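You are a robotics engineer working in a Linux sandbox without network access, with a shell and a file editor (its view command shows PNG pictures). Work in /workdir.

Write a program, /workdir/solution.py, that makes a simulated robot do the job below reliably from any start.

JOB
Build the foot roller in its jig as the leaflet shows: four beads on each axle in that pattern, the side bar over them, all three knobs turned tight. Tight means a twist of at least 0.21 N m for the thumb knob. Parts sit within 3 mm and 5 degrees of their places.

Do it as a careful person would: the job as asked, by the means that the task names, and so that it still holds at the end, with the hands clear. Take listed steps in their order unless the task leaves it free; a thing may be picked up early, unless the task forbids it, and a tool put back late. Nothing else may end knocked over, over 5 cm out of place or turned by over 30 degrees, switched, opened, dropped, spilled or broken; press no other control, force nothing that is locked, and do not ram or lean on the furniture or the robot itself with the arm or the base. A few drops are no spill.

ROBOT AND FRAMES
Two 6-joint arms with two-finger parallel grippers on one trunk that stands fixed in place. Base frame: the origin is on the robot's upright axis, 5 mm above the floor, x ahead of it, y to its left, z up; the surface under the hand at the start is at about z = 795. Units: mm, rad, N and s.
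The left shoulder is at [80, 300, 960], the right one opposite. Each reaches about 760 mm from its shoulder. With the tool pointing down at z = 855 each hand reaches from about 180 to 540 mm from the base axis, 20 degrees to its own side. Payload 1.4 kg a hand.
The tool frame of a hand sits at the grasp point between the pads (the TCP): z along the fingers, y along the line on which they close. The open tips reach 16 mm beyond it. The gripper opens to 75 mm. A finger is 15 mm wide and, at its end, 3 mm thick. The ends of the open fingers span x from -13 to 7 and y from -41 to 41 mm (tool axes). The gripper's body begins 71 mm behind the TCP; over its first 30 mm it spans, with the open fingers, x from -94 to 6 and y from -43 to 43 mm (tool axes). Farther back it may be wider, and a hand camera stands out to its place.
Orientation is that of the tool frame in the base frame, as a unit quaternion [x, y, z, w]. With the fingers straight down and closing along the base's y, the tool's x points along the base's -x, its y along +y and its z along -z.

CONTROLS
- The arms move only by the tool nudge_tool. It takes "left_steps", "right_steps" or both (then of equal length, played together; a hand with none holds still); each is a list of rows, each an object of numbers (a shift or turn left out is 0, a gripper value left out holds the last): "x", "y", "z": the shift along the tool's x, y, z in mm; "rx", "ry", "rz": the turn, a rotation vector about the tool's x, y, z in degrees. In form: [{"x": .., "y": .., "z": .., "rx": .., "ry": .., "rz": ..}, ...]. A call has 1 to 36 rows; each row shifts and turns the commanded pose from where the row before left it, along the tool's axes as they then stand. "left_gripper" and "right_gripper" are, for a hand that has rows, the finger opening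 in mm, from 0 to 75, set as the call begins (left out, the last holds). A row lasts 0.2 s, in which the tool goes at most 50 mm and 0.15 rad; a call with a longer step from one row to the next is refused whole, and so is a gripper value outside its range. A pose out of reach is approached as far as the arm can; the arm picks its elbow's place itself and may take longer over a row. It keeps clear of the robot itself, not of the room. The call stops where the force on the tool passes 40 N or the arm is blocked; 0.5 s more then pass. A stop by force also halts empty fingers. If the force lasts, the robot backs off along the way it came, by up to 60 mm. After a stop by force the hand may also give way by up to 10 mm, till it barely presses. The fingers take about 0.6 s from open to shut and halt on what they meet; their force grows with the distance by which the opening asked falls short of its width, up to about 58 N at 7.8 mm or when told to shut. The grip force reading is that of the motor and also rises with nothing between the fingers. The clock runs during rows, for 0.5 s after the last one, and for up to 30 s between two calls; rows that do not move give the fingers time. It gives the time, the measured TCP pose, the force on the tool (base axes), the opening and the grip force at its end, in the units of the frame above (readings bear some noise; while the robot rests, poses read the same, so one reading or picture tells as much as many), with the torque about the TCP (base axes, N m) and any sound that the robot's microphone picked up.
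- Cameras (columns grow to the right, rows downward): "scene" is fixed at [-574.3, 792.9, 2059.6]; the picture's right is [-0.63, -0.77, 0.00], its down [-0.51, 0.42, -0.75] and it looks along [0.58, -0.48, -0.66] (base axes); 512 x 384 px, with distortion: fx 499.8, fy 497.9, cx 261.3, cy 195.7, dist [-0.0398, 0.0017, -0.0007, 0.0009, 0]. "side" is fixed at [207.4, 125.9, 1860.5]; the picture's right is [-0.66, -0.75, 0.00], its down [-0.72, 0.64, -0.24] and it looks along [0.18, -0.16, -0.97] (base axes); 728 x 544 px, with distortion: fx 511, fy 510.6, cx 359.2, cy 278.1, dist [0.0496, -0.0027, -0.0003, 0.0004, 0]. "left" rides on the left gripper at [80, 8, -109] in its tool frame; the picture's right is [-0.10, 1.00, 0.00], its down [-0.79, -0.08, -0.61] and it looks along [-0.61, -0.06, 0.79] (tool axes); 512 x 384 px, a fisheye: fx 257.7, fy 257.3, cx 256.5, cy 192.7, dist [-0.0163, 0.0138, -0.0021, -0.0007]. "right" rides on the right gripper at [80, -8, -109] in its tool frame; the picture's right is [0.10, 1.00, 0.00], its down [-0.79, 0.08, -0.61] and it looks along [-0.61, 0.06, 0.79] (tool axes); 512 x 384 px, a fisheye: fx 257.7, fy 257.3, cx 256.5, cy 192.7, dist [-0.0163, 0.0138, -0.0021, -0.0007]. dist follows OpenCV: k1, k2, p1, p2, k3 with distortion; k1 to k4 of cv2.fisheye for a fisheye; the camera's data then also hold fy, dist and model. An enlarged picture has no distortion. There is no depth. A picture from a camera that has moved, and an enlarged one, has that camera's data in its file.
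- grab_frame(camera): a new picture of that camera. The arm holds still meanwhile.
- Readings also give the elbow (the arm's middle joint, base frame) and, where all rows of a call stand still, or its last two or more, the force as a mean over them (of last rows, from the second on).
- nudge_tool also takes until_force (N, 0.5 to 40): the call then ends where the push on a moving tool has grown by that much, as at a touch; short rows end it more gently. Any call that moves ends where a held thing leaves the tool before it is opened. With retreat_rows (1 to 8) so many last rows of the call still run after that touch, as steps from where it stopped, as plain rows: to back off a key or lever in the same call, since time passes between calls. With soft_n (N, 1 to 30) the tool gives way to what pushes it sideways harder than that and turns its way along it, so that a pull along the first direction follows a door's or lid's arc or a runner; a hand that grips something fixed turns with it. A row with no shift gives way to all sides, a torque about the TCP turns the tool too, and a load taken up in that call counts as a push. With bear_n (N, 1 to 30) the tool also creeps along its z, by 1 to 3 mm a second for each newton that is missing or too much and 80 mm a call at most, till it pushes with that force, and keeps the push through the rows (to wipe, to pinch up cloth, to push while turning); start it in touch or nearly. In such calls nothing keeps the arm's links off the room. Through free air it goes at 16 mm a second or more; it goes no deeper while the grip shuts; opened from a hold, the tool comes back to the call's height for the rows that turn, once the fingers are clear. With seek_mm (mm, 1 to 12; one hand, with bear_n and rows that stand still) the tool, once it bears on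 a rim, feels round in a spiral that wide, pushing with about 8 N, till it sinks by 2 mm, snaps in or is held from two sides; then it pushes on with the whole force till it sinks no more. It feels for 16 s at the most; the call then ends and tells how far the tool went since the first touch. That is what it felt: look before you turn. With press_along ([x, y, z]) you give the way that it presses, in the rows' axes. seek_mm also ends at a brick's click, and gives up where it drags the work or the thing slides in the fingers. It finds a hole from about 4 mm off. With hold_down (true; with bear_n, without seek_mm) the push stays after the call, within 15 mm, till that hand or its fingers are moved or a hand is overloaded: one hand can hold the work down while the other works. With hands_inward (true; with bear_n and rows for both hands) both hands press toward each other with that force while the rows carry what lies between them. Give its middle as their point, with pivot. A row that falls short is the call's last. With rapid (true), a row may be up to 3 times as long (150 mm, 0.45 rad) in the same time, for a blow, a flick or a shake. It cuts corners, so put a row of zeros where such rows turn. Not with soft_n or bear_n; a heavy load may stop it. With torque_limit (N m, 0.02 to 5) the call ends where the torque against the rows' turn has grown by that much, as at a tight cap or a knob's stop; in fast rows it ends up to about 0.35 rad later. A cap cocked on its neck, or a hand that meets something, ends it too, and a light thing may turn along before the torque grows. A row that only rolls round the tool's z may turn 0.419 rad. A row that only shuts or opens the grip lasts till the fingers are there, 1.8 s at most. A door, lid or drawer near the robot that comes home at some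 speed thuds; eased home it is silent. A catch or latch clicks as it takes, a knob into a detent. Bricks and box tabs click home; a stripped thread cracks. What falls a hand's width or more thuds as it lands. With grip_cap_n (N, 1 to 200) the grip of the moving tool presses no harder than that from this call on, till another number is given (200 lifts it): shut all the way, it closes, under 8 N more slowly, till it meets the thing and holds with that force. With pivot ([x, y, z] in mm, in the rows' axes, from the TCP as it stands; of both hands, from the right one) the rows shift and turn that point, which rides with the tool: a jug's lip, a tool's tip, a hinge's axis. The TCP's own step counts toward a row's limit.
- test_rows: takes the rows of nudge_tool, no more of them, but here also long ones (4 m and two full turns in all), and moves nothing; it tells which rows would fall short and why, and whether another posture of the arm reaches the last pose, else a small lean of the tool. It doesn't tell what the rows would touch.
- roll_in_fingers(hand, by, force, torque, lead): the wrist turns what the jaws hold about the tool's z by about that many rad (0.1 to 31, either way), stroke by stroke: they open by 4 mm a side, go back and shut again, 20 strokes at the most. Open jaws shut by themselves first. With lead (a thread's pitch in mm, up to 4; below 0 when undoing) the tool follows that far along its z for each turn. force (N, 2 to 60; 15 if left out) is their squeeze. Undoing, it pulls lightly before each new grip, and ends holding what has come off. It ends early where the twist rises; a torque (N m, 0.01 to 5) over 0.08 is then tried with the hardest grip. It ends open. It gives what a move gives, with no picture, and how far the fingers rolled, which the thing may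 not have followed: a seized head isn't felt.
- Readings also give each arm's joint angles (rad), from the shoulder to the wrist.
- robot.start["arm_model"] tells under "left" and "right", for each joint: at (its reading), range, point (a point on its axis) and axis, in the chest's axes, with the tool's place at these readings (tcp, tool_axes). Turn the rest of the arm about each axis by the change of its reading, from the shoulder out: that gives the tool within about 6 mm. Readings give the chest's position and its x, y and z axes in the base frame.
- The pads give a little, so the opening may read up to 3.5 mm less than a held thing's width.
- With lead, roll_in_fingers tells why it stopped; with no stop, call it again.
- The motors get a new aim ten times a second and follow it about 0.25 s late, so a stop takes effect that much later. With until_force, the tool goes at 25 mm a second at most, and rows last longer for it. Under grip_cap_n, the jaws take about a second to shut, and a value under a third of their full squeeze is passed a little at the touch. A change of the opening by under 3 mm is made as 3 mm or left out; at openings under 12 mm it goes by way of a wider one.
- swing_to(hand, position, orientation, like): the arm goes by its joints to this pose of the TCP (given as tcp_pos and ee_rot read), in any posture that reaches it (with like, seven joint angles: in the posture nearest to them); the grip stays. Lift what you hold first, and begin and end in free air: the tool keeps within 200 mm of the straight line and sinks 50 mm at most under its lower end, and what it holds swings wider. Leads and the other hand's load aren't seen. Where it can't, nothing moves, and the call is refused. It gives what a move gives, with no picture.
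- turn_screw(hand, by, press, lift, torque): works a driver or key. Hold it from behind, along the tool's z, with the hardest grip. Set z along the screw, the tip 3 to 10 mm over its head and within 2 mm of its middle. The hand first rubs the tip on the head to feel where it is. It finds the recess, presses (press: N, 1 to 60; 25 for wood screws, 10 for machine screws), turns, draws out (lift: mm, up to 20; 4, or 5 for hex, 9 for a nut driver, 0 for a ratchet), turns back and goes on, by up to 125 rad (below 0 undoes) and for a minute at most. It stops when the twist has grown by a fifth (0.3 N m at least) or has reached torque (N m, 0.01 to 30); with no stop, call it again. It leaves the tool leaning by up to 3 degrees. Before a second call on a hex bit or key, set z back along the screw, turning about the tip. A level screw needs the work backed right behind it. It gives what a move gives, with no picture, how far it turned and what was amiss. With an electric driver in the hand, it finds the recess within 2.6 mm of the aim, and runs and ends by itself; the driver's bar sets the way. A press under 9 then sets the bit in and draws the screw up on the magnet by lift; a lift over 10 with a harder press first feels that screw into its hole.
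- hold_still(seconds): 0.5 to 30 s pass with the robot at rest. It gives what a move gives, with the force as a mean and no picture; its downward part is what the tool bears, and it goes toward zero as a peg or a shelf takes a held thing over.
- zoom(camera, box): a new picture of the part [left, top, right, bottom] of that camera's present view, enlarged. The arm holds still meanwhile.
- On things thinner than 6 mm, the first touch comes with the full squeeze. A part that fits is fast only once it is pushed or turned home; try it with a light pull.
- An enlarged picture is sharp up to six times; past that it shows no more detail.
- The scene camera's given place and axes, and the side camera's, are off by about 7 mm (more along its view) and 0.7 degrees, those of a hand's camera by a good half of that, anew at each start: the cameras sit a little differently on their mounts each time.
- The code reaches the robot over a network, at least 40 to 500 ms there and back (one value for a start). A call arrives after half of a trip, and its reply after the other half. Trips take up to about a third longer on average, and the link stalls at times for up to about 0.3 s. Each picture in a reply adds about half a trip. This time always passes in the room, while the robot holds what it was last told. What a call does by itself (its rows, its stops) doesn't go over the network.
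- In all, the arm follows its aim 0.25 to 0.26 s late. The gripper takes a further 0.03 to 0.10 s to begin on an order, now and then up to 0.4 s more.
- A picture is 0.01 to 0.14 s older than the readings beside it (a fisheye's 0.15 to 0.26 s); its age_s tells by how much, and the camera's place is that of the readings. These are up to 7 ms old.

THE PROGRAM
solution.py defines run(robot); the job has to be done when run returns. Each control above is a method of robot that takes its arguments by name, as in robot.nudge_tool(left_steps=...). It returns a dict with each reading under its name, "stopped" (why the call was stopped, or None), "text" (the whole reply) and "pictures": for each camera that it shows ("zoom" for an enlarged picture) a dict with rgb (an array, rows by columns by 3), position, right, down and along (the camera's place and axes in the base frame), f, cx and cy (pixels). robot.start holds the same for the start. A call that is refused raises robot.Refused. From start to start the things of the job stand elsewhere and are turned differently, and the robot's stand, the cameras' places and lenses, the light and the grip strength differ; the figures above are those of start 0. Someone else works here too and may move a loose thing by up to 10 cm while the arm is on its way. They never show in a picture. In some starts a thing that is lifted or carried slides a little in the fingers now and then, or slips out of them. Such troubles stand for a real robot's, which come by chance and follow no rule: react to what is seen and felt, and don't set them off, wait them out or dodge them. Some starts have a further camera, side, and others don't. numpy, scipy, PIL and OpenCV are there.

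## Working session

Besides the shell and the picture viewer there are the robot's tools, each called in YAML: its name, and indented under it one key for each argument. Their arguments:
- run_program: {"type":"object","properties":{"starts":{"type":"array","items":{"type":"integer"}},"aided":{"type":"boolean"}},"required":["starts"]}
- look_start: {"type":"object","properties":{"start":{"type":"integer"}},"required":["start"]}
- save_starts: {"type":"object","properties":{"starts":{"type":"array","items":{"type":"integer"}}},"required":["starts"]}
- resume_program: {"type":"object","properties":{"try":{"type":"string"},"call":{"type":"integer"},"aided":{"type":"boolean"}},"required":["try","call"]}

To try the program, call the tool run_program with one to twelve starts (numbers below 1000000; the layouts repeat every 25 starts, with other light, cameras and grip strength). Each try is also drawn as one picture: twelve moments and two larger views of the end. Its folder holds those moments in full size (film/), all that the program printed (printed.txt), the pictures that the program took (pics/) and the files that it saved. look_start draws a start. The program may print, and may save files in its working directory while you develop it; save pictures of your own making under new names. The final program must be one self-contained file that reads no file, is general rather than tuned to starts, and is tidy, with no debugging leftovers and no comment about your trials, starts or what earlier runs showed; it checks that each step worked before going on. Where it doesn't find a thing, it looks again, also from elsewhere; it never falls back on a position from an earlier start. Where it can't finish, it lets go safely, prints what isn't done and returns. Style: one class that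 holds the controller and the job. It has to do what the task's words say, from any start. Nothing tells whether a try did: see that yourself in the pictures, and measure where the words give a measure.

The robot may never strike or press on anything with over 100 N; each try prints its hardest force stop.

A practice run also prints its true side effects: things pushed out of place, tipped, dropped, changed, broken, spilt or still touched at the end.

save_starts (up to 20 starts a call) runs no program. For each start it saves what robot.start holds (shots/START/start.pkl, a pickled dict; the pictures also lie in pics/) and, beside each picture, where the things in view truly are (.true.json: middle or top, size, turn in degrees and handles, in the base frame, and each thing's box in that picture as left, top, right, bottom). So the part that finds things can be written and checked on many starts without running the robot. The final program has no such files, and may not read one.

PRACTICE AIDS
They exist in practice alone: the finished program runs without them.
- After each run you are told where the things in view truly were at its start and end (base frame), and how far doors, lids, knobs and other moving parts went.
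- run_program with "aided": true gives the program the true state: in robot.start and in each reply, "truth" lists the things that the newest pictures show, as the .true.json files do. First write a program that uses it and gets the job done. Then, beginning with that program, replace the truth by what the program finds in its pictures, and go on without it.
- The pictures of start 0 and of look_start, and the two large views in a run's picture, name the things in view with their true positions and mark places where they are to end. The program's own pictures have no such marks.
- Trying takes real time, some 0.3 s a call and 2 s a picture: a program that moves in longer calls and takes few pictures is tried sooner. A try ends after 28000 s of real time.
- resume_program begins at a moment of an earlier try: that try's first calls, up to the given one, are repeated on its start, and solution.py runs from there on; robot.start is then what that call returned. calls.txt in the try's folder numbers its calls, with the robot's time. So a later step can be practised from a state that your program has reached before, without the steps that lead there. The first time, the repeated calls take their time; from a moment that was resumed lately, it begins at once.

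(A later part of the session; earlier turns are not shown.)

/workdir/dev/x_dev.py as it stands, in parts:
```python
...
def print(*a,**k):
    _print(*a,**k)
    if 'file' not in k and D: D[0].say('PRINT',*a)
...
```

run_program:
  starts: [176,177,178,180,181,184,187,189,190,191,193,195]

```text
start 176: the program ran to its end; ended at 2096 s after 1009 calls; force stops 0; side effects: none; picture: runs/041_start176/film.png
truly, at the start (base frame, mm): grooved roller bead middle [411.0, -191.0, 824.0], turned -89.0 degrees; knobbly roller bead middle [474.0, 114.0, 824.0], turned -156.0 degrees; knobbly roller bead middle [317.0, -299.0, 824.0], turned -48.0 degrees; grooved roller bead middle [554.0, 191.0, 820.0], turned -168.0 degrees; smooth roller bead middle [487.0, 268.0, 824.0], turned -48.0 degrees; grooved roller bead middle [402.0, -338.0, 820.0], turned -41.0 degrees; grooved roller bead middle [410.0, 284.0, 821.0], turned -68.0 degrees; smooth roller bead middle [499.0, -277.0, 824.0], turned 157.0 degrees; grooved roller bead middle [344.0, -204.0, 824.0], turned 35.0 degrees; knobbly roller bead middle [491.0, -189.0, 824.0], turned -89.0 degrees; knobbly roller bead middle [397.0, 118.0, 824.0], turned -176.0 degrees; grooved roller bead middle [339.0, 218.0, 824.0], turned 65.0 degrees; roller side bar middle [370.0, -27.0, 827.0], turned -89.0 degrees; thumb knob middle [256.0, 48.0, 815.0], turned 75.0 degrees; thumb knob middle [278.0, -118.0, 822.0], turned -151.0 degrees; thumb knob middle [304.0, 132.0, 822.0], turned -37.0 degrees
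truly, at the end (base frame, mm): grooved roller bead middle [469.0, -84.0, 840.0], turned -71.0 degrees; knobbly roller bead middle [467.0, 36.0, 892.0], turned -128.0 degrees; knobbly roller bead middle [468.0, -84.0, 892.0], turned -5.0 degrees; grooved roller bead middle [468.0, -24.0, 892.0], turned 121.0 degrees; smooth roller bead middle [469.0, -24.0, 840.0], turned -48.0 degrees; grooved roller bead middle [468.0, -84.0, 918.0], turned 82.0 degrees; grooved roller bead middle [467.0, 36.0, 918.0], turned 144.0 degrees; smooth roller bead middle [468.0, -24.0, 918.0], turned -168.0 degrees; grooved roller bead middle [468.0, -24.0, 866.0], turned 19.0 degrees; knobbly roller bead middle [469.0, -84.0, 866.0], turned -60.0 degrees; knobbly roller bead middle [467.0, 36.0, 866.0], turned 165.0 degrees; grooved roller bead middle [468.0, 36.0, 840.0], turned 54.0 degrees; roller side bar middle [468.0, -24.0, 940.0], turned -89.0 degrees; thumb knob middle [468.0, 36.0, 960.0], turned 133.0 degrees; thumb knob middle [468.0, -24.0, 960.0], turned 167.0 degrees; thumb knob middle [469.0, -84.0, 960.0], turned -82.0 degrees
The foot roller is built and its three knobs are tight.

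start 177: the program ran to its end; ended at 2723 s after 1248 calls; force stops 0; side effects: none; picture: runs/041_start177/film.png
truly, at the start (base frame, mm): grooved roller bead middle [392.0, -250.0, 826.0], turned 37.0 degrees; knobbly roller bead middle [350.0, 71.0, 826.0], turned -25.0 degrees; knobbly roller bead middle [298.0, -381.0, 825.0], turned -155.0 degrees; grooved roller bead middle [270.0, 32.0, 826.0], turned -131.0 degrees; smooth roller bead middle [284.0, 214.0, 817.0], turned -11.0 degrees; grooved roller bead middle [428.0, -369.0, 826.0], turned 153.0 degrees; grooved roller bead middle [390.0, 244.0, 817.0], turned 1.0 degrees; smooth roller bead middle [531.0, -350.0, 826.0], turned 81.0 degrees; grooved roller bead middle [285.0, -246.0, 825.0], turned 148.0 degrees; knobbly roller bead middle [436.0, 79.0, 826.0], turned -17.0 degrees; knobbly roller bead middle [307.0, -131.0, 826.0], turned 136.0 degrees; grooved roller bead middle [472.0, 194.0, 826.0], turned 98.0 degrees; roller side bar middle [374.0, -101.0, 829.0], turned -84.0 degrees; thumb knob middle [308.0, -34.0, 825.0], turned 82.0 degrees; thumb knob middle [542.0, 92.0, 816.0], turned -87.0 degrees; thumb knob middle [330.0, -305.0, 825.0], turned -134.0 degrees
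truly, at the end (base frame, mm): grooved roller bead middle [477.0, -149.0, 842.0], turned 59.0 degrees; knobbly roller bead middle [465.0, -30.0, 894.0], turned -88.0 degrees; knobbly roller bead middle [476.0, -150.0, 894.0], turned -130.0 degrees; grooved roller bead middle [466.0, -31.0, 842.0], turned -117.0 degrees; smooth roller bead middle [471.0, -90.0, 920.0], turned -4.0 degrees; grooved roller bead middle [472.0, -90.0, 868.0], turned -173.0 degrees; grooved roller bead middle [476.0, -149.0, 920.0], turned -8.0 degrees; smooth roller bead middle [472.0, -90.0, 842.0], turned 73.0 degrees; grooved roller bead middle [466.0, -30.0, 920.0], turned 129.0 degrees; knobbly roller bead middle [477.0, -149.0, 868.0], turned -26.0 degrees; knobbly roller bead middle [465.0, -30.0, 868.0], turned 137.0 degrees; grooved roller bead middle [471.0, -89.0, 894.0], turned 53.0 degrees; roller side bar middle [471.0, -90.0, 943.0], turned -85.0 degrees; thumb knob middle [471.0, -90.0, 962.0], turned 55.0 degrees; thumb knob middle [466.0, -30.0, 962.0], turned -86.0 degrees; thumb knob middle [477.0, -149.0, 962.0], turned -123.0 degrees
Looking again, as the smooth bead left the fingers.
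Looking again, as the knobbly bead left the fingers.
The foot roller is built and its three knobs are tight.

start 178: the program ran to its end; ended at 2644 s after 1085 calls; force stops 0; side effects: none; picture: runs/041_start178/film.png
truly, at the start (base frame, mm): grooved roller bead middle [532.0, -321.0, 824.0], turned 86.0 degrees; knobbly roller bead middle [569.0, -98.0, 820.0], turned -7.0 degrees; knobbly roller bead middle [297.0, -328.0, 824.0], turned 43.0 degrees; grooved roller bead middle [337.0, 130.0, 824.0], turned 175.0 degrees; smooth roller bead middle [408.0, 271.0, 815.0], turned -112.0 degrees; grooved roller bead middle [451.0, -348.0, 824.0], turned 57.0 degrees; grooved roller bead middle [271.0, 180.0, 821.0], turned 111.0 degrees; smooth roller bead middle [363.0, -421.0, 815.0], turned 40.0 degrees; grooved roller bead middle [337.0, -223.0, 824.0], turned -90.0 degrees; knobbly roller bead middle [560.0, -223.0, 822.0], turned 150.0 degrees; knobbly roller bead middle [272.0, 36.0, 822.0], turned 60.0 degrees; grooved roller bead middle [320.0, 250.0, 822.0], turned -180.0 degrees; roller side bar middle [378.0, -58.0, 827.0], turned -90.0 degrees; thumb knob middle [546.0, 49.0, 823.0], turned -102.0 degrees; thumb knob middle [265.0, 104.0, 814.0], turned 9.0 degrees; thumb knob middle [405.0, -191.0, 823.0], turned 178.0 degrees
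truly, at the end (base frame, mm): grooved roller bead middle [476.0, -117.0, 840.0], turned 140.0 degrees; knobbly roller bead middle [477.0, 4.0, 892.0], turned 12.0 degrees; knobbly roller bead middle [477.0, 4.0, 866.0], turned 63.0 degrees; grooved roller bead middle [477.0, 4.0, 840.0], turned 160.0 degrees; smooth roller bead middle [476.0, -57.0, 918.0], turned -125.0 degrees; grooved roller bead middle [477.0, -57.0, 866.0], turned 135.0 degrees; grooved roller bead middle [476.0, -117.0, 918.0], turned -3.0 degrees; smooth roller bead middle [477.0, -56.0, 840.0], turned 114.0 degrees; grooved roller bead middle [476.0, -57.0, 892.0], turned -46.0 degrees; knobbly roller bead middle [476.0, -116.0, 866.0], turned 175.0 degrees; knobbly roller bead middle [476.0, -117.0, 892.0], turned -65.0 degrees; grooved roller bead middle [477.0, 4.0, 918.0], turned 42.0 degrees; roller side bar middle [476.0, -57.0, 941.0], turned -90.0 degrees; thumb knob middle [477.0, 3.0, 960.0], turned -175.0 degrees; thumb knob middle [476.0, -117.0, 960.0], turned -47.0 degrees; thumb knob middle [476.0, -57.0, 960.0], turned 164.0 degrees
Looking again, as the smooth bead isn't where it was seen.
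The foot roller is built and its three knobs are tight.

start 180: the program ran to its end; ended at 2189 s after 1083 calls; force stops 0; side effects: none; picture: runs/041_start180/film.png
truly, at the start (base frame, mm): grooved roller bead middle [492.0, -212.0, 816.0], turned -90.0 degrees; knobbly roller bead middle [637.0, 105.0, 813.0], turned -80.0 degrees; knobbly roller bead middle [358.0, -333.0, 816.0], turned 84.0 degrees; grooved roller bead middle [413.0, 118.0, 816.0], turned -90.0 degrees; smooth roller bead middle [569.0, 220.0, 816.0], turned 172.0 degrees; grooved roller bead middle [486.0, -393.0, 807.0], turned 105.0 degrees; grooved roller bead middle [538.0, 301.0, 807.0], turned 153.0 degrees; smooth roller bead middle [572.0, -288.0, 816.0], turned -90.0 degrees; grooved roller bead middle [350.0, -227.0, 814.0], turned -73.0 degrees; knobbly roller bead middle [367.0, -115.0, 816.0], turned 108.0 degrees; knobbly roller bead middle [537.0, 119.0, 816.0], turned -150.0 degrees; grooved roller bead middle [355.0, 258.0, 813.0], turned 85.0 degrees; roller side bar middle [455.0, -47.0, 819.0], turned -90.0 degrees; thumb knob middle [347.0, -7.0, 806.0], turned -2.0 degrees; thumb knob middle [347.0, 106.0, 807.0], turned 67.0 degrees; thumb knob middle [495.0, -270.0, 815.0], turned -89.0 degrees
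truly, at the end (base frame, mm): grooved roller bead middle [554.0, -46.0, 858.0], turned -146.0 degrees; knobbly roller bead middle [554.0, 14.0, 884.0], turned -125.0 degrees; knobbly roller bead middle [554.0, -106.0, 884.0], turned 133.0 degrees; grooved roller bead middle [553.0, -107.0, 832.0], turned -85.0 degrees; smooth roller bead middle [553.0, -47.0, 910.0], turned 162.0 degrees; grooved roller bead middle [553.0, -46.0, 884.0], turned 149.0 degrees; grooved roller bead middle [554.0, 13.0, 832.0], turned 104.0 degrees; smooth roller bead middle [554.0, -47.0, 832.0], turned -83.0 degrees; grooved roller bead middle [554.0, -107.0, 910.0], turned -29.0 degrees; knobbly roller bead middle [553.0, -106.0, 858.0], turned 125.0 degrees; knobbly roller bead middle [554.0, 14.0, 858.0], turned 178.0 degrees; grooved roller bead middle [555.0, 13.0, 910.0], turned 62.0 degrees; roller side bar middle [553.0, -46.0, 933.0], turned -91.0 degrees; thumb knob middle [553.0, -107.0, 952.0], turned 18.0 degrees; thumb knob middle [554.0, 13.0, 952.0], turned 102.0 degrees; thumb knob middle [553.0, -47.0, 952.0], turned -72.0 degrees
The foot roller is built and its three knobs are tight.

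start 181: the program ran to its end; ended at 2378 s after 973 calls; force stops 0; side effects: none; picture: runs/041_start181/film.png
truly, at the start (base frame, mm): grooved roller bead middle [356.0, -307.0, 823.0], turned 160.0 degrees; knobbly roller bead middle [558.0, -151.0, 818.0], turned 142.0 degrees; knobbly roller bead middle [397.0, -383.0, 823.0], turned -3.0 degrees; grooved roller bead middle [562.0, 138.0, 820.0], turned -14.0 degrees; smooth roller bead middle [271.0, 202.0, 818.0], turned 82.0 degrees; grooved roller bead middle [355.0, -484.0, 814.0], turned -80.0 degrees; grooved roller bead middle [251.0, 127.0, 814.0], turned -92.0 degrees; smooth roller bead middle [264.0, -412.0, 819.0], turned 176.0 degrees; grooved roller bead middle [554.0, -288.0, 818.0], turned -86.0 degrees; knobbly roller bead middle [603.0, -373.0, 814.0], turned 135.0 degrees; knobbly roller bead middle [543.0, -17.0, 823.0], turned -28.0 degrees; grooved roller bead middle [455.0, 250.0, 814.0], turned 86.0 degrees; roller side bar middle [371.0, -107.0, 826.0], turned -92.0 degrees; thumb knob middle [313.0, 1.0, 821.0], turned -135.0 degrees; thumb knob middle [422.0, 75.0, 821.0], turned -114.0 degrees; thumb knob middle [368.0, 27.0, 821.0], turned -18.0 degrees
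truly, at the end (base frame, mm): grooved roller bead middle [467.0, -169.0, 839.0], turned -164.0 degrees; knobbly roller bead middle [467.0, -170.0, 891.0], turned 150.0 degrees; knobbly roller bead middle [467.0, -169.0, 865.0], turned 53.0 degrees; grooved roller bead middle [471.0, -49.0, 839.0], turned -67.0 degrees; smooth roller bead middle [469.0, -109.0, 917.0], turned 6.0 degrees; grooved roller bead middle [469.0, -109.0, 891.0], turned 1.0 degrees; grooved roller bead middle [467.0, -170.0, 917.0], turned 174.0 degrees; smooth roller bead middle [470.0, -109.0, 839.0], turned -68.0 degrees; grooved roller bead middle [469.0, -109.0, 865.0], turned -77.0 degrees; knobbly roller bead middle [472.0, -50.0, 865.0], turned -156.0 degrees; knobbly roller bead middle [471.0, -50.0, 891.0], turned 20.0 degrees; grooved roller bead middle [471.0, -50.0, 917.0], turned 34.0 degrees; roller side bar middle [468.0, -110.0, 939.0], turned -93.0 degrees; thumb knob middle [472.0, -50.0, 959.0], turned -178.0 degrees; thumb knob middle [469.0, -110.0, 959.0], turned -147.0 degrees; thumb knob middle [466.0, -170.0, 959.0], turned -58.0 degrees
The foot roller is built and its three knobs are tight.

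start 184: the program ran to its end; ended at 2123 s after 1030 calls; force stops 0; side effects: none; picture: runs/041_start184/film.png
truly, at the start (base frame, mm): grooved roller bead middle [421.0, -221.0, 819.0], turned -95.0 degrees; knobbly roller bead middle [564.0, 103.0, 819.0], turned 47.0 degrees; knobbly roller bead middle [334.0, -288.0, 819.0], turned -95.0 degrees; grooved roller bead middle [317.0, -143.0, 819.0], turned -112.0 degrees; smooth roller bead middle [552.0, 210.0, 819.0], turned 175.0 degrees; grooved roller bead middle [303.0, -361.0, 815.0], turned 45.0 degrees; grooved roller bead middle [418.0, 194.0, 819.0], turned -96.0 degrees; smooth roller bead middle [494.0, -303.0, 819.0], turned -95.0 degrees; grooved roller bead middle [295.0, -221.0, 819.0], turned -102.0 degrees; knobbly roller bead middle [588.0, -11.0, 815.0], turned 156.0 degrees; knobbly roller bead middle [450.0, 108.0, 819.0], turned -95.0 degrees; grooved roller bead middle [304.0, 179.0, 814.0], turned 153.0 degrees; roller side bar middle [397.0, -53.0, 822.0], turned -95.0 degrees; thumb knob middle [363.0, 128.0, 817.0], turned 31.0 degrees; thumb knob middle [292.0, 71.0, 810.0], turned 111.0 degrees; thumb knob middle [328.0, -37.0, 817.0], turned 48.0 degrees
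truly, at the end (base frame, mm): grooved roller bead middle [495.0, -60.0, 861.0], turned -48.0 degrees; knobbly roller bead middle [501.0, -1.0, 861.0], turned 21.0 degrees; knobbly roller bead middle [490.0, -120.0, 861.0], turned -58.0 degrees; grooved roller bead middle [490.0, -121.0, 835.0], turned -121.0 degrees; smooth roller bead middle [495.0, -60.0, 913.0], turned 122.0 degrees; grooved roller bead middle [489.0, -121.0, 913.0], turned 178.0 degrees; grooved roller bead middle [502.0, -1.0, 835.0], turned -124.0 degrees; smooth roller bead middle [495.0, -60.0, 835.0], turned -24.0 degrees; grooved roller bead middle [496.0, -61.0, 887.0], turned -90.0 degrees; knobbly roller bead middle [501.0, -1.0, 887.0], turned 143.0 degrees; knobbly roller bead middle [489.0, -121.0, 887.0], turned -104.0 degrees; grooved roller bead middle [501.0, -1.0, 913.0], turned 60.0 degrees; roller side bar middle [495.0, -61.0, 935.0], turned -96.0 degrees; thumb knob middle [489.0, -121.0, 955.0], turned -25.0 degrees; thumb knob middle [501.0, -1.0, 955.0], turned -53.0 degrees; thumb knob middle [495.0, -61.0, 955.0], turned 3.0 degrees
The foot roller is built and its three knobs are tight.

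start 187: the program ran to its end; ended at 2818 s after 1343 calls; force stops 0; side effects: none; picture: runs/041_start187/film.png
truly, at the start (base frame, mm): grooved roller bead middle [444.0, -184.0, 813.0], turned -62.0 degrees; knobbly roller bead middle [636.0, 151.0, 813.0], turned -114.0 degrees; knobbly roller bead middle [475.0, -375.0, 804.0], turned 4.0 degrees; grooved roller bead middle [619.0, 248.0, 813.0], turned 168.0 degrees; smooth roller bead middle [523.0, 417.0, 804.0], turned -18.0 degrees; grooved roller bead middle [469.0, -281.0, 813.0], turned -6.0 degrees; grooved roller bead middle [531.0, 342.0, 804.0], turned -140.0 degrees; smooth roller bead middle [331.0, -213.0, 809.0], turned -137.0 degrees; grooved roller bead middle [381.0, -106.0, 813.0], turned -75.0 degrees; knobbly roller bead middle [630.0, -148.0, 810.0], turned 22.0 degrees; knobbly roller bead middle [505.0, 174.0, 813.0], turned -93.0 degrees; grooved roller bead middle [460.0, 325.0, 809.0], turned 104.0 degrees; roller side bar middle [457.0, 12.0, 816.0], turned -93.0 degrees; thumb knob middle [363.0, 43.0, 812.0], turned 32.0 degrees; thumb knob middle [398.0, 155.0, 812.0], turned 52.0 degrees; thumb knob middle [548.0, -171.0, 812.0], turned 64.0 degrees
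truly, at the end (base frame, mm): grooved roller bead middle [556.0, 7.0, 881.0], turned -10.0 degrees; knobbly roller bead middle [560.0, 67.0, 881.0], turned -145.0 degrees; knobbly roller bead middle [551.0, -53.0, 855.0], turned 63.0 degrees; grooved roller bead middle [560.0, 67.0, 829.0], turned 129.0 degrees; smooth roller bead middle [556.0, 7.0, 829.0], turned -48.0 degrees; grooved roller bead middle [551.0, -53.0, 829.0], turned 33.0 degrees; grooved roller bead middle [552.0, -53.0, 907.0], turned 177.0 degrees; smooth roller bead middle [556.0, 7.0, 907.0], turned -44.0 degrees; grooved roller bead middle [555.0, 7.0, 855.0], turned -36.0 degrees; knobbly roller bead middle [552.0, -53.0, 881.0], turned 65.0 degrees; knobbly roller bead middle [560.0, 67.0, 855.0], turned -109.0 degrees; grooved roller bead middle [560.0, 67.0, 907.0], turned -39.0 degrees; roller side bar middle [555.0, 7.0, 930.0], turned -94.0 degrees; thumb knob middle [551.0, -53.0, 949.0], turned 4.0 degrees; thumb knob middle [559.0, 67.0, 949.0], turned 60.0 degrees; thumb knob middle [555.0, 7.0, 949.0], turned 90.0 degrees
Looking again, as the knobbly bead left the fingers.
Looking again, as the thumb knob lies too far askew in the fingers.
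The foot roller is built and its three knobs are tight.

start 189: the program ran to its end; ended at 2263 s after 1047 calls; force stops 0; side effects: none; picture: runs/041_start189/film.png
truly, at the start (base frame, mm): grooved roller bead middle [375.0, -206.0, 815.0], turned -162.0 degrees; knobbly roller bead middle [524.0, 86.0, 812.0], turned -150.0 degrees; knobbly roller bead middle [248.0, -355.0, 813.0], turned -70.0 degrees; grooved roller bead middle [448.0, 105.0, 815.0], turned -73.0 degrees; smooth roller bead middle [254.0, 145.0, 815.0], turned -41.0 degrees; grooved roller bead middle [448.0, -306.0, 815.0], turned -98.0 degrees; grooved roller bead middle [403.0, 328.0, 806.0], turned 68.0 degrees; smooth roller bead middle [424.0, -405.0, 806.0], turned 11.0 degrees; grooved roller bead middle [525.0, -249.0, 814.0], turned -48.0 degrees; knobbly roller bead middle [261.0, -159.0, 815.0], turned -4.0 degrees; knobbly roller bead middle [368.0, 125.0, 815.0], turned 34.0 degrees; grooved roller bead middle [327.0, 235.0, 815.0], turned -45.0 degrees; roller side bar middle [340.0, -53.0, 818.0], turned -89.0 degrees; thumb knob middle [228.0, 35.0, 805.0], turned -41.0 degrees; thumb knob middle [268.0, -55.0, 814.0], turned -89.0 degrees; thumb knob middle [333.0, -278.0, 814.0], turned -24.0 degrees
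truly, at the end (base frame, mm): grooved roller bead middle [440.0, -109.0, 831.0], turned -141.0 degrees; knobbly roller bead middle [437.0, 10.0, 857.0], turned 152.0 degrees; knobbly roller bead middle [437.0, 11.0, 883.0], turned 116.0 degrees; grooved roller bead middle [437.0, 11.0, 831.0], turned -100.0 degrees; smooth roller bead middle [438.0, -50.0, 909.0], turned -21.0 degrees; grooved roller bead middle [438.0, -50.0, 883.0], turned -46.0 degrees; grooved roller bead middle [439.0, -109.0, 909.0], turned -1.0 degrees; smooth roller bead middle [439.0, -49.0, 831.0], turned 56.0 degrees; grooved roller bead middle [437.0, 10.0, 909.0], turned 6.0 degrees; knobbly roller bead middle [439.0, -110.0, 883.0], turned -8.0 degrees; knobbly roller bead middle [439.0, -110.0, 857.0], turned 25.0 degrees; grooved roller bead middle [438.0, -49.0, 857.0], turned -100.0 degrees; roller side bar middle [438.0, -50.0, 932.0], turned -89.0 degrees; thumb knob middle [438.0, 10.0, 951.0], turned -108.0 degrees; thumb knob middle [439.0, -110.0, 951.0], turned -139.0 degrees; thumb knob middle [438.0, -50.0, 951.0], turned -13.0 degrees
Looking again, as the thumb knob isn't where it was seen.
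The foot roller is built and its three knobs are tight.

start 190: the program ran to its end; ended at 2592 s after 1205 calls; force stops 0; side effects: none; picture: runs/041_start190/film.png
truly, at the start (base frame, mm): grooved roller bead middle [233.0, -229.0, 824.0], turned 55.0 degrees; knobbly roller bead middle [510.0, 72.0, 828.0], turned 171.0 degrees; knobbly roller bead middle [392.0, -381.0, 824.0], turned 1.0 degrees; grooved roller bead middle [325.0, 93.0, 828.0], turned 20.0 degrees; smooth roller bead middle [432.0, 145.0, 828.0], turned 138.0 degrees; grooved roller bead middle [308.0, -355.0, 828.0], turned 47.0 degrees; grooved roller bead middle [458.0, 221.0, 828.0], turned -74.0 degrees; smooth roller bead middle [474.0, -345.0, 828.0], turned 121.0 degrees; grooved roller bead middle [239.0, -49.0, 824.0], turned -117.0 degrees; knobbly roller bead middle [534.0, -244.0, 824.0], turned 43.0 degrees; knobbly roller bead middle [535.0, 152.0, 825.0], turned -95.0 degrees; grooved roller bead middle [319.0, 245.0, 825.0], turned 146.0 degrees; roller side bar middle [349.0, -68.0, 831.0], turned -91.0 degrees; thumb knob middle [245.0, 92.0, 818.0], turned 71.0 degrees; thumb knob middle [369.0, -220.0, 827.0], turned 36.0 degrees; thumb knob middle [240.0, -134.0, 818.0], turned -18.0 degrees
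truly, at the end (base frame, mm): grooved roller bead middle [449.0, -9.0, 922.0], turned 140.0 degrees; knobbly roller bead middle [446.0, -129.0, 896.0], turned -170.0 degrees; knobbly roller bead middle [450.0, -9.0, 896.0], turned -38.0 degrees; grooved roller bead middle [449.0, -9.0, 844.0], turned 20.0 degrees; smooth roller bead middle [448.0, -69.0, 922.0], turned 110.0 degrees; grooved roller bead middle [448.0, -69.0, 870.0], turned 84.0 degrees; grooved roller bead middle [446.0, -128.0, 844.0], turned -90.0 degrees; smooth roller bead middle [448.0, -68.0, 844.0], turned -157.0 degrees; grooved roller bead middle [446.0, -129.0, 922.0], turned 121.0 degrees; knobbly roller bead middle [446.0, -128.0, 870.0], turned 85.0 degrees; knobbly roller bead middle [450.0, -9.0, 870.0], turned -130.0 degrees; grooved roller bead middle [448.0, -69.0, 896.0], turned -14.0 degrees; roller side bar middle [447.0, -69.0, 945.0], turned -92.0 degrees; thumb knob middle [446.0, -129.0, 964.0], turned 72.0 degrees; thumb knob middle [447.0, -69.0, 964.0], turned 20.0 degrees; thumb knob middle [449.0, -9.0, 964.0], turned 44.0 degrees
Looking again, as the knobbly bead isn't where it was seen.
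Looking again, as the thumb knob left the fingers.
The foot roller is built and its three knobs are tight.

start 191: the program ran to its end; ended at 2805 s after 1231 calls; force stops 0; side effects: none; picture: runs/041_start191/film.png
truly, at the start (base frame, mm): grooved roller bead middle [583.0, -416.0, 826.0], turned 113.0 degrees; knobbly roller bead middle [601.0, 58.0, 829.0], turned 12.0 degrees; knobbly roller bead middle [338.0, -391.0, 829.0], turned 41.0 degrees; grooved roller bead middle [343.0, -1.0, 829.0], turned 12.0 degrees; smooth roller bead middle [519.0, 238.0, 820.0], turned -135.0 degrees; grooved roller bead middle [504.0, -410.0, 829.0], turned -98.0 degrees; grooved roller bead middle [397.0, 174.0, 824.0], turned -123.0 degrees; smooth roller bead middle [379.0, -472.0, 820.0], turned 70.0 degrees; grooved roller bead middle [589.0, -324.0, 826.0], turned -16.0 degrees; knobbly roller bead middle [445.0, -314.0, 829.0], turned -173.0 degrees; knobbly roller bead middle [584.0, -13.0, 829.0], turned -38.0 degrees; grooved roller bead middle [426.0, 102.0, 829.0], turned -101.0 degrees; roller side bar middle [424.0, -146.0, 832.0], turned -95.0 degrees; thumb knob middle [361.0, -95.0, 827.0], turned -103.0 degrees; thumb knob middle [331.0, -193.0, 827.0], turned 108.0 degrees; thumb knob middle [603.0, -242.0, 818.0], turned -57.0 degrees
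truly, at the end (base frame, mm): grooved roller bead middle [528.0, -94.0, 923.0], turned 121.0 degrees; knobbly roller bead middle [528.0, -94.0, 871.0], turned -3.0 degrees; knobbly roller bead middle [517.0, -214.0, 897.0], turned 93.0 degrees; grooved roller bead middle [517.0, -213.0, 845.0], turned 3.0 degrees; smooth roller bead middle [523.0, -154.0, 923.0], turned -155.0 degrees; grooved roller bead middle [523.0, -154.0, 871.0], turned -66.0 degrees; grooved roller bead middle [517.0, -214.0, 923.0], turned -162.0 degrees; smooth roller bead middle [522.0, -153.0, 845.0], turned 116.0 degrees; grooved roller bead middle [523.0, -154.0, 897.0], turned -1.0 degrees; knobbly roller bead middle [516.0, -214.0, 871.0], turned -134.0 degrees; knobbly roller bead middle [528.0, -94.0, 897.0], turned -20.0 degrees; grooved roller bead middle [528.0, -94.0, 845.0], turned -122.0 degrees; roller side bar middle [521.0, -154.0, 945.0], turned -96.0 degrees; thumb knob middle [516.0, -214.0, 965.0], turned -132.0 degrees; thumb knob middle [522.0, -154.0, 965.0], turned 95.0 degrees; thumb knob middle [528.0, -94.0, 965.0], turned -23.0 degrees
Looking again, as the knobbly bead isn't where it was seen.
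Looking again, as the grooved bead isn't where it was seen.
The foot roller is built and its three knobs are tight.

start 193: the program ran to its end; ended at 2723 s after 1146 calls; force stops 0; side effects: none; picture: runs/041_start193/film.png
truly, at the start (base frame, mm): grooved roller bead middle [350.0, -291.0, 814.0], turned 100.0 degrees; knobbly roller bead middle [529.0, 65.0, 812.0], turned 16.0 degrees; knobbly roller bead middle [399.0, -468.0, 805.0], turned 0.0 degrees; grooved roller bead middle [274.0, 65.0, 814.0], turned 83.0 degrees; smooth roller bead middle [458.0, 197.0, 814.0], turned 72.0 degrees; grooved roller bead middle [280.0, -359.0, 814.0], turned -134.0 degrees; grooved roller bead middle [232.0, 146.0, 805.0], turned -160.0 degrees; smooth roller bead middle [349.0, -399.0, 811.0], turned -167.0 degrees; grooved roller bead middle [241.0, -219.0, 812.0], turned -6.0 degrees; knobbly roller bead middle [526.0, -270.0, 812.0], turned -46.0 degrees; knobbly roller bead middle [396.0, 60.0, 814.0], turned -156.0 degrees; grooved roller bead middle [282.0, 237.0, 805.0], turned 150.0 degrees; roller side bar middle [347.0, -85.0, 817.0], turned -91.0 degrees; thumb knob middle [276.0, -18.0, 813.0], turned -91.0 degrees; thumb knob middle [275.0, -84.0, 813.0], turned -91.0 degrees; thumb knob middle [236.0, -161.0, 804.0], turned 45.0 degrees
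truly, at the end (base frame, mm): grooved roller bead middle [444.0, -145.0, 830.0], turned 135.0 degrees; knobbly roller bead middle [447.0, -26.0, 856.0], turned -18.0 degrees; knobbly roller bead middle [445.0, -146.0, 882.0], turned 61.0 degrees; grooved roller bead middle [447.0, -25.0, 830.0], turned 95.0 degrees; smooth roller bead middle [445.0, -86.0, 830.0], turned 35.0 degrees; grooved roller bead middle [445.0, -86.0, 856.0], turned -89.0 degrees; grooved roller bead middle [444.0, -146.0, 908.0], turned -129.0 degrees; smooth roller bead middle [446.0, -85.0, 908.0], turned 143.0 degrees; grooved roller bead middle [447.0, -26.0, 908.0], turned -43.0 degrees; knobbly roller bead middle [447.0, -25.0, 882.0], turned -2.0 degrees; knobbly roller bead middle [445.0, -146.0, 856.0], turned -179.0 degrees; grooved roller bead middle [446.0, -85.0, 882.0], turned 178.0 degrees; roller side bar middle [445.0, -86.0, 931.0], turned -91.0 degrees; thumb knob middle [444.0, -145.0, 950.0], turned -139.0 degrees; thumb knob middle [445.0, -85.0, 950.0], turned -127.0 degrees; thumb knob middle [447.0, -25.0, 950.0], turned -66.0 degrees
Looking again, as the smooth bead isn't where it was seen.
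The foot roller is built and its three knobs are tight.

start 195: the program ran to its end; ended at 2710 s after 1120 calls; force stops 0; side effects: none; picture: runs/041_start195/film.png
truly, at the start (base frame, mm): grooved roller bead middle [591.0, -201.0, 809.0], turned -23.0 degrees; knobbly roller bead middle [506.0, 21.0, 813.0], turned 1.0 degrees; knobbly roller bead middle [370.0, -474.0, 804.0], turned 90.0 degrees; grooved roller bead middle [342.0, 9.0, 813.0], turned 170.0 degrees; smooth roller bead middle [459.0, 84.0, 813.0], turned -69.0 degrees; grooved roller bead middle [452.0, -464.0, 804.0], turned 176.0 degrees; grooved roller bead middle [326.0, 121.0, 813.0], turned 95.0 degrees; smooth roller bead middle [378.0, -387.0, 813.0], turned -101.0 degrees; grooved roller bead middle [332.0, -282.0, 813.0], turned -128.0 degrees; knobbly roller bead middle [546.0, -337.0, 813.0], turned 92.0 degrees; knobbly roller bead middle [588.0, -17.0, 811.0], turned 2.0 degrees; grooved roller bead middle [422.0, 265.0, 804.0], turned -100.0 degrees; roller side bar middle [404.0, -113.0, 816.0], turned -91.0 degrees; thumb knob middle [298.0, 63.0, 803.0], turned 180.0 degrees; thumb knob middle [335.0, -225.0, 812.0], turned 179.0 degrees; thumb knob middle [296.0, -144.0, 804.0], turned -51.0 degrees
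truly, at the end (base frame, mm): grooved roller bead middle [501.0, -174.0, 907.0], turned 1.0 degrees; knobbly roller bead middle [504.0, -54.0, 855.0], turned 27.0 degrees; knobbly roller bead middle [501.0, -174.0, 881.0], turned 161.0 degrees; grooved roller bead middle [501.0, -175.0, 829.0], turned 159.0 degrees; smooth roller bead middle [502.0, -115.0, 907.0], turned -77.0 degrees; grooved roller bead middle [502.0, -115.0, 855.0], turned -158.0 degrees; grooved roller bead middle [504.0, -54.0, 829.0], turned 88.0 degrees; smooth roller bead middle [502.0, -115.0, 829.0], turned -78.0 degrees; grooved roller bead middle [502.0, -114.0, 881.0], turned -115.0 degrees; knobbly roller bead middle [501.0, -174.0, 855.0], turned 132.0 degrees; knobbly roller bead middle [504.0, -54.0, 881.0], turned -29.0 degrees; grooved roller bead middle [504.0, -55.0, 907.0], turned -146.0 degrees; roller side bar middle [502.0, -115.0, 930.0], turned -92.0 degrees; thumb knob middle [501.0, -174.0, 949.0], turned 168.0 degrees; thumb knob middle [502.0, -114.0, 949.0], turned 160.0 degrees; thumb knob middle [504.0, -54.0, 949.0], turned -98.0 degrees
The foot roller is built and its three knobs are tight.
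```

```bash
cd /workdir && ls runs/041_start176 runs/041_start176/film && cat runs/041_start176/printed.txt | head -20 && tail -12 runs/041_start176/calls.txt | cut -c1-260; md5sum solution.py; grep -n -i "leaflet\|PATTERN" solution.py | head -20
```

```text
runs/041_start176:
calls.txt
film
film.png
pics
printed.txt
solution.py

runs/041_start176/film:
00_0s.png
01_52s.png
02_89s.png
03_186s.png
04_326s.png
05_509s.png
06_717s.png
07_992s.png
08_1224s.png
09_1511s.png
10_1767s.png
11_2096s.png
The foot roller is built and its three knobs are tight.
998 2078.2 s nudge_tool
999 2078.9 s swing_to
1000 2081.9 s nudge_tool
1001 2083.3 s nudge_tool
1002 2085.0 s nudge_tool
1003 2086.2 s nudge_tool
1004 2087.0 s swing_to
1005 2088.5 s nudge_tool
1006 2088.6 s zoom
1007 2088.7 s zoom
1008 2095.2 s nudge_tool
1009 2096.0 s swing_to
51f0ddb92e7e5d7085a059596586db61  solution.py
1233:# The leaflet's steps: each part, and its seat along the frame and over the lower bar.
1770:        """Does one step of the leaflet."""
```

View /workdir/runs/041_start177/film.png

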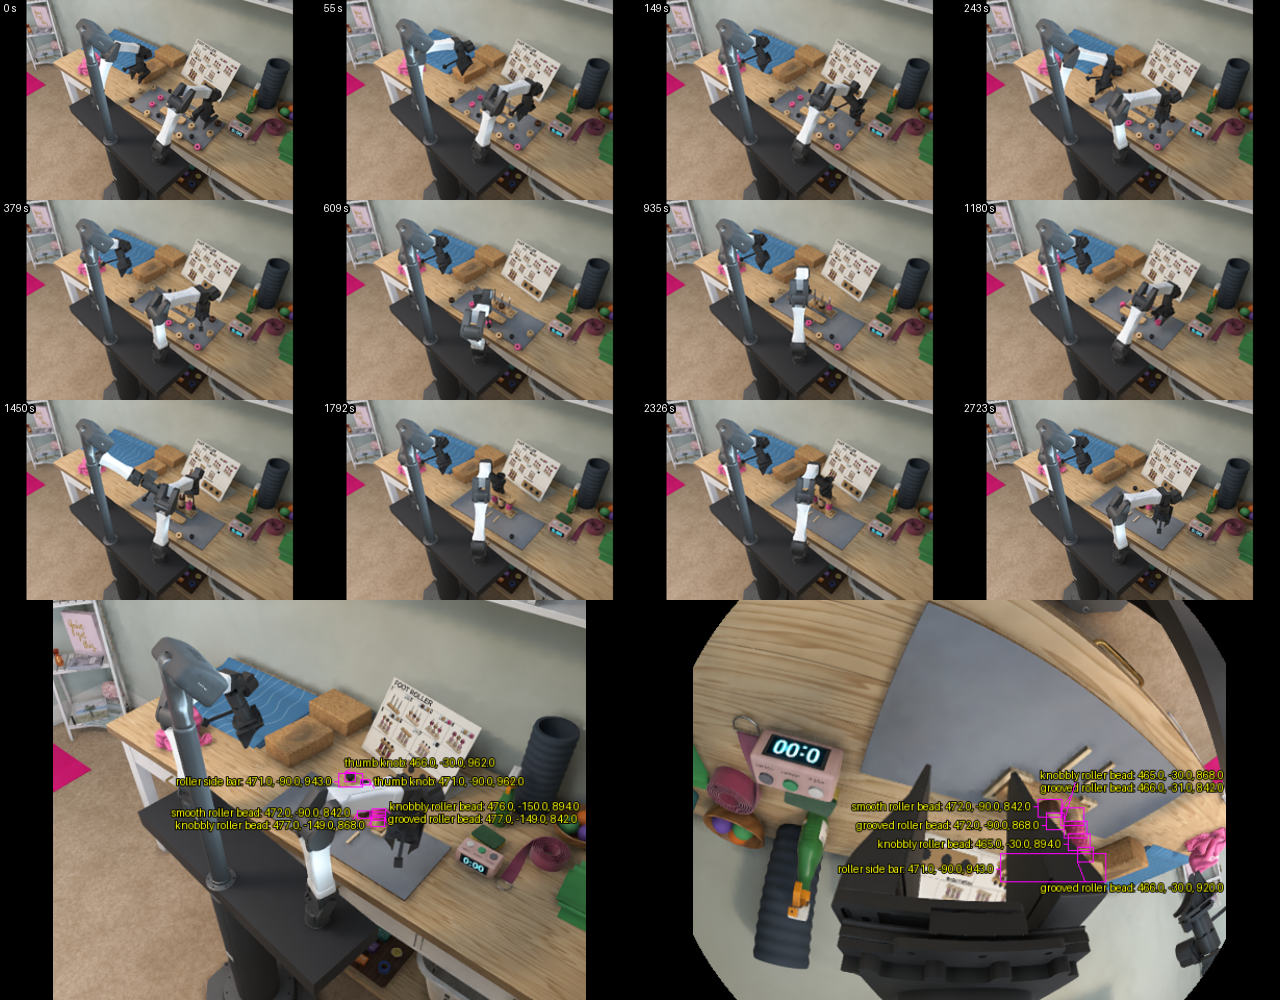

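```bash
cd /workdir && export OMP_NUM_THREADS=1 && cat > /tmp/chk.py <<'EOF'
import numpy as np, glob, cv2
kinds="GKKGSGGSGKKG"
E={
176:[[469,-84,840],[467,36,892],[468,-84,892],[468,-24,892],[469,-24,840],[468,-84,918],[467,36,918],[468,-24,918],[468,-24,866],[469,-84,866],[467,36,866],[468,36,840],[468,-24,940],[468,36,960],[468,-24,960],[469,-84,960]],
177:[[477,-149,842],[465,-30,894],[476,-150,894],[466,-31,842],[471,-90,920],[472,-90,868],[476,-149,920],[472,-90,842],[466,-30,920],[477,-149,868],[465,-30,868],[471,-89,894],[471,-90,943],[471,-90,962],[466,-30,962],[477,-149,962]],
178:[[476,-117,840],[477,4,892],[477,4,866],[477,4,840],[476,-57,918],[477,-57,866],[476,-117,918],[477,-56,840],[476,-57,892],[476,-116,866],[476,-117,892],[477,4,918],[476,-57,941],[477,3,960],[476,-117,960],[476,-57,960]],
180:[[554,-46,858],[554,14,884],[554,-106,884],[553,-107,832],[553,-47,910],[553,-46,884],[554,13,832],[554,-47,832],[554,-107,910],[553,-106,858],[554,14,858],[555,13,910],[553,-46,933],[553,-107,952],[554,13,952],[553,-47,952]],
181:[[467,-169,839],[467,-170,891],[467,-169,865],[471,-49,839],[469,-109,917],[469,-109,891],[467,-170,917],[470,-109,839],[469,-109,865],[472,-50,865],[471,-50,891],[471,-50,917],[468,-110,939],[472,-50,959],[469,-110,959],[466,-170,959]],
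184:[[495,-60,861],[501,-1,861],[490,-120,861],[490,-121,835],[495,-60,913],[489,-121,913],[502,-1,835],[495,-60,835],[496,-61,887],[501,-1,887],[489,-121,887],[501,-1,913],[495,-61,935],[489,-121,955],[501,-1,955],[495,-61,955]],
187:[[556,7,881],[560,67,881],[551,-53,855],[560,67,829],[556,7,829],[551,-53,829],[552,-53,907],[556,7,907],[555,7,855],[552,-53,881],[560,67,855],[560,67,907],[555,7,930],[551,-53,949],[559,67,949],[555,7,949]],
189:[[440,-109,831],[437,10,857],[437,11,883],[437,11,831],[438,-50,909],[438,-50,883],[439,-109,909],[439,-49,831],[437,10,909],[439,-110,883],[439,-110,857],[438,-49,857],[438,-50,932],[438,10,951],[439,-110,951],[438,-50,951]],
190:[[449,-9,922],[446,-129,896],[450,-9,896],[449,-9,844],[448,-69,922],[448,-69,870],[446,-128,844],[448,-68,844],[446,-129,922],[446,-128,870],[450,-9,870],[448,-69,896],[447,-69,945],[446,-129,964],[447,-69,964],[449,-9,964]],
191:[[528,-94,923],[528,-94,871],[517,-214,897],[517,-213,845],[523,-154,923],[523,-154,871],[517,-214,923],[522,-153,845],[523,-154,897],[516,-214,871],[528,-94,897],[528,-94,845],[521,-154,945],[516,-214,965],[522,-154,965],[528,-94,965]],
193:[[444,-145,830],[447,-26,856],[445,-146,882],[447,-25,830],[445,-86,830],[445,-86,856],[444,-146,908],[446,-85,908],[447,-26,908],[447,-25,882],[445,-146,856],[446,-85,882],[445,-86,931],[444,-145,950],[445,-85,950],[447,-25,950]],
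195:[[501,-174,907],[504,-54,855],[501,-174,881],[501,-175,829],[502,-115,907],[502,-115,855],[504,-54,829],[502,-115,829],[502,-114,881],[501,-174,855],[504,-54,881],[504,-55,907],[502,-115,930],[501,-174,949],[502,-114,949],[504,-54,949]]}
tiles=[]
for s,p in E.items():
    p=np.array(p,float); b,bar,k=p[:12],p[12],p[13:]
    k=k[np.argsort(-k[:,1])]
    out=[];off=0;gaps=set()
    for q in k:
        i=[j for j in np.argsort(b[:,2]) if np.hypot(*(b[j]-q)[:2])<10]
        out.append("".join(kinds[j] for j in i)); off=max(off,np.hypot(*(b[i]-q)[:,:2].T).max()); gaps|=set(np.diff(b[i,2]))
    print(s,out,"off %.1f"%off,"gaps",[float(g) for g in gaps],"bar-top bead",bar[2]-b[:,2].max(),"knob-bar",k[:,2]-bar[2],"knob-top bead",k[:,2]-b[:,2].max())
    f=sorted(glob.glob(f"runs/041_start{s}/pics/*.png"),key=lambda n:int(n.split('/')[-1].split('_')[0]))
    im=cv2.resize(cv2.imread(f[-1]),(400,300)); cv2.putText(im,f"{s} {f[-1].split('/')[-1]}",(5,20),0,.6,(0,255,255),2); tiles.append(im)
cv2.imwrite("/tmp/ends.png",np.vstack([np.hstack(tiles[i:i+4]) for i in (0,4,8)]))
EOF
python /tmp/chk.py; for s in 176 177 178 180 181 184 187 189 190 191 193 195; do cmp -s solution.py runs/041_start$s/solution.py && echo -n "same "; done; echo; sed -n 1640,1798p solution.py
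```

```text
176 ['GKKG', 'SGGS', 'GKKG'] off 1.0 gaps [26.0] bar-top bead 22.0 knob-bar [20. 20. 20.] knob-top bead [42. 42. 42.]
177 ['GKKG', 'SGGS', 'GKKG'] off 1.4 gaps [26.0] bar-top bead 23.0 knob-bar [19. 19. 19.] knob-top bead [42. 42. 42.]
178 ['GKKG', 'SGGS', 'GKKG'] off 1.4 gaps [26.0] bar-top bead 23.0 knob-bar [19. 19. 19.] knob-top bead [42. 42. 42.]
180 ['GKKG', 'SGGS', 'GKKG'] off 1.4 gaps [26.0] bar-top bead 23.0 knob-bar [19. 19. 19.] knob-top bead [42. 42. 42.]
181 ['GKKG', 'SGGS', 'GKKG'] off 1.4 gaps [26.0] bar-top bead 22.0 knob-bar [20. 20. 20.] knob-top bead [42. 42. 42.]
184 ['GKKG', 'SGGS', 'GKKG'] off 1.4 gaps [26.0] bar-top bead 22.0 knob-bar [20. 20. 20.] knob-top bead [42. 42. 42.]
187 ['GKKG', 'SGGS', 'GKKG'] off 1.0 gaps [26.0] bar-top bead 23.0 knob-bar [19. 19. 19.] knob-top bead [42. 42. 42.]
189 ['GKKG', 'SGGS', 'GKKG'] off 1.4 gaps [26.0] bar-top bead 23.0 knob-bar [19. 19. 19.] knob-top bead [42. 42. 42.]
190 ['GKKG', 'SGGS', 'GKKG'] off 1.4 gaps [26.0] bar-top bead 23.0 knob-bar [19. 19. 19.] knob-top bead [42. 42. 42.]
191 ['GKKG', 'SGGS', 'GKKG'] off 1.4 gaps [26.0] bar-top bead 22.0 knob-bar [20. 20. 20.] knob-top bead [42. 42. 42.]
193 ['GKKG', 'SGGS', 'GKKG'] off 1.4 gaps [26.0] bar-top bead 23.0 knob-bar [19. 19. 19.] knob-top bead [42. 42. 42.]
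195 ['GKKG', 'SGGS', 'GKKG'] off 1.0 gaps [26.0] bar-top bead 23.0 knob-bar [19. 19. 19.] knob-top bead [42. 42. 42.]
same same same same same same same same same same same same 
                self.stir(arm, shifted(way.goal, (gate - 2) * EZ))
                if through():
                    return
            self.glide(arm, shifted(way.goal, (gate + 9) * EZ) @ inv(arm.load.pose), 3)
            if through():
                return
        raise LookupError(f"the {shape.name} doesn't go on its axle")

    def mount(self, part):
        """Puts the held part on its axle and lets go of it; a knob is started on its thread."""
        arm, shape = next(arm for arm in self.arms if arm.load), part.shape
        way = descent(self.room(), arm, part, inv(arm.load.pose))
        if not way:
            raise LookupError(f"the {shape.name} lies too far askew in the fingers")

        def tool_at(height):
            return shifted(way.goal, height * EZ) @ inv(arm.load.pose)

        self.travel(arm, motor_joints(arm, tool_at(way.top + 9)))
        self.post(self.partner(arm), apply(way.goal, (way.top / 2 - 8) * EZ),
                  [shifted(way.goal, height * EZ) @ rigid(rot(-EZ * turn)) @ way.grip
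                   for height in (way.top, way.lowest) for turn in np.arange(0, way.sweep + 0.3, 0.4)])
        self.anchor(arm)
        self.enter(arm, way, way.top)
        if shape is KNOB:
            self.twist(arm, way, way.sweep, press=2)
            self.release(arm, shape.width + 14, 12 * EZ)
            return
        if shape is not BAR:
            shoulder = way.top - (STUD_TOP - SHOULDER)
            self.glide(arm, tool_at(shoulder + 7), 4)
            self.enter(arm, way, shoulder)
        for press in (0.5, 2, 4):
            left = (shifted(part.pose, way.lowest * EZ) - tool_pose(arm) @ arm.load.pose)[:3, 3]
            if left[2] < -3:
                self.glide(arm, shifted(tool_pose(arm), left), 4, press=press)
        self.release(arm, shape.width + 10, (way.top + 9 - way.lowest) * EZ)

    def twist(self, arm, way, angle, press=1):
        """Turns the hand clockwise about an axle; gives the torque against it."""
        tool = tool_pose(arm)
        goal = way.goal @ rigid(rot(-EZ * angle), -EZ * angle / (2 * np.pi)) @ inv(way.goal) @ tool
        self.glide(arm, goal, 15, apply(inv(tool) @ way.goal, 10 * EZ), press)
        return self.reply[arm.name + "_ft_torque"][2]

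    def tighten(self, part):
        """Turns a started knob down, stroke by stroke, until it twice resists firmly."""
        way, height = stroke(self.room(), self.arms, part), min(self.height_of(part), THREAD)
        if not way:
            raise RuntimeError("no hand has room to turn the thumb knob")
        arm, wide, free, firm = way.arm, KNOB.width + 14, [], 0
        self.things.append(Record(shape=KNOB, pose=shifted(part.pose, height * EZ)))
        self.park(self.partner(arm))
        self.travel(arm, motor_joints(arm, shifted(way.goal, (way.top + 9) * EZ) @ way.grip), wide)
        self.things.pop()
        for count in range(1, 70):
            start = shifted(way.goal, max(height, 0) * EZ) @ way.grip
            self.glide(arm, start, 17, 5 * EZ)
            self.settle(arm, start, [0.04, 0.04, 0.15, 1.5, 1.5, 2], 5 * EZ)
            self.relax(arm, 4, gap=0, grip_cap_n=KNOB.squeeze)
            if abs(arm.gap - KNOB.width) > 5:
                self.release(arm, wide, 12 * EZ)
                raise LookupError("the fingers missed the thumb knob on its thread")
            pieces, limit = 1 if height > 0.9 else int(way.sweep / 0.35), np.median(free or [0.1]) + 0.4
            for _ in range(pieces):
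                torque = self.twist(arm, way, way.sweep / pieces)
                firm = firm + 1 if torque > limit else firm
                if torque > limit:
                    break
                free.append(torque)
                height -= way.sweep / pieces / (2 * np.pi)
            else:
                firm = 0
            self.relax(arm, 3, gap=wide)
            self.anchor(arm)
            if firm == 2:
                self.glide(arm, shifted(tool_pose(arm), (way.top + 9) * EZ), 8)
                if 1.5 < self.height_of(part) < way.top:
                    raise RuntimeError("the thumb knob jams before it is down")
                return
            if count % 5 == 0:
                seen = self.height_of(part)
                height = seen if seen < way.top else height
        raise RuntimeError("the thumb knob doesn't get tight")

    def put_back(self, arm):
        """Lifts the held part off the axles and puts it where it was; if it is caught on an axle, it is left there."""
        held = moved(arm.load, tool_pose(arm))
        skin = apply(inv(self.frame.pose) @ held.pose, held.shape.skin)
        if thing_distance(self.frame, held.pose[:3, 3]) < 25 and skin[:, 2].min() < STUD_TOP + 8:
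            goal = shifted(tool_pose(arm), (STUD_TOP + 18 - skin[:, 2].min()) * EZ)
            self.glide(arm, goal, 4)
            if (goal - tool_pose(arm))[2, 3] > 11:
                self.release(arm, held.shape.width + 10, (goal - tool_pose(arm))[:3, 3])
                return
        with suppress(LookupError):
            self.clear_way(arm.load.origin)
        self.set_down(arm.load.origin)

    def let_go(self):
        """Puts back what a hand still holds, and draws both hands back."""
        for arm in self.arms:
            if arm.load:
                try:
                    self.put_back(arm)
                except LookupError as trouble:
                    if arm.load:
                        raise
                    print(f"While it was put back, {trouble}.")
        self.park_both()

    def attempt(self, action, part):
        try:
            action(part)
            return True
        except LookupError as trouble:
            print(f"Looking again, as {trouble}.")
            self.let_go()
            return False

    def finish(self, part, expected):
        """Makes sure that a part is on its axle, and turns a knob tight; tells whether that is done."""
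        for again in range(3):
            if not self.on_axle(part, expected and not again):
                return False
            if part.shape is not KNOB or self.attempt(self.tighten, part):
                return True
        return False

    def add(self, part):
        """Does one step of the leaflet."""
        brought = False
        for _ in range(8):
            held = self.attempt(self.fetch, part)
            brought |= held
            if brought and self.finish(part, held and self.attempt(self.mount, part)):
                self.built.append(part)
                return
            self.find_parts(self.tour())
        raise RuntimeError(f"the {part.shape.name} could not be put in its place")

    def build(self):
        troubles = LookupError, RuntimeError, ValueError, self.robot.Refused
        try:
            self.survey()
            for shape, x, z in STEPS[len(self.built):]:
                self.add(Record(shape=shape, pose=self.frame.pose @ rigid(shift=(x, 0, z))))
            self.park_both()
            print("The foot roller is built and its three knobs are tight.")
        except troubles as trouble:
            missing = ", ".join(shape.name for shape, _, _ in STEPS[len(self.built):])
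            print(f"Stopping, as {trouble}. Not yet built in: {missing or 'nothing'}.")
            if self.frame:
                with suppress(*troubles):
                    self.let_go()


def run(robot):
    FootRollerJob(robot).build()
```

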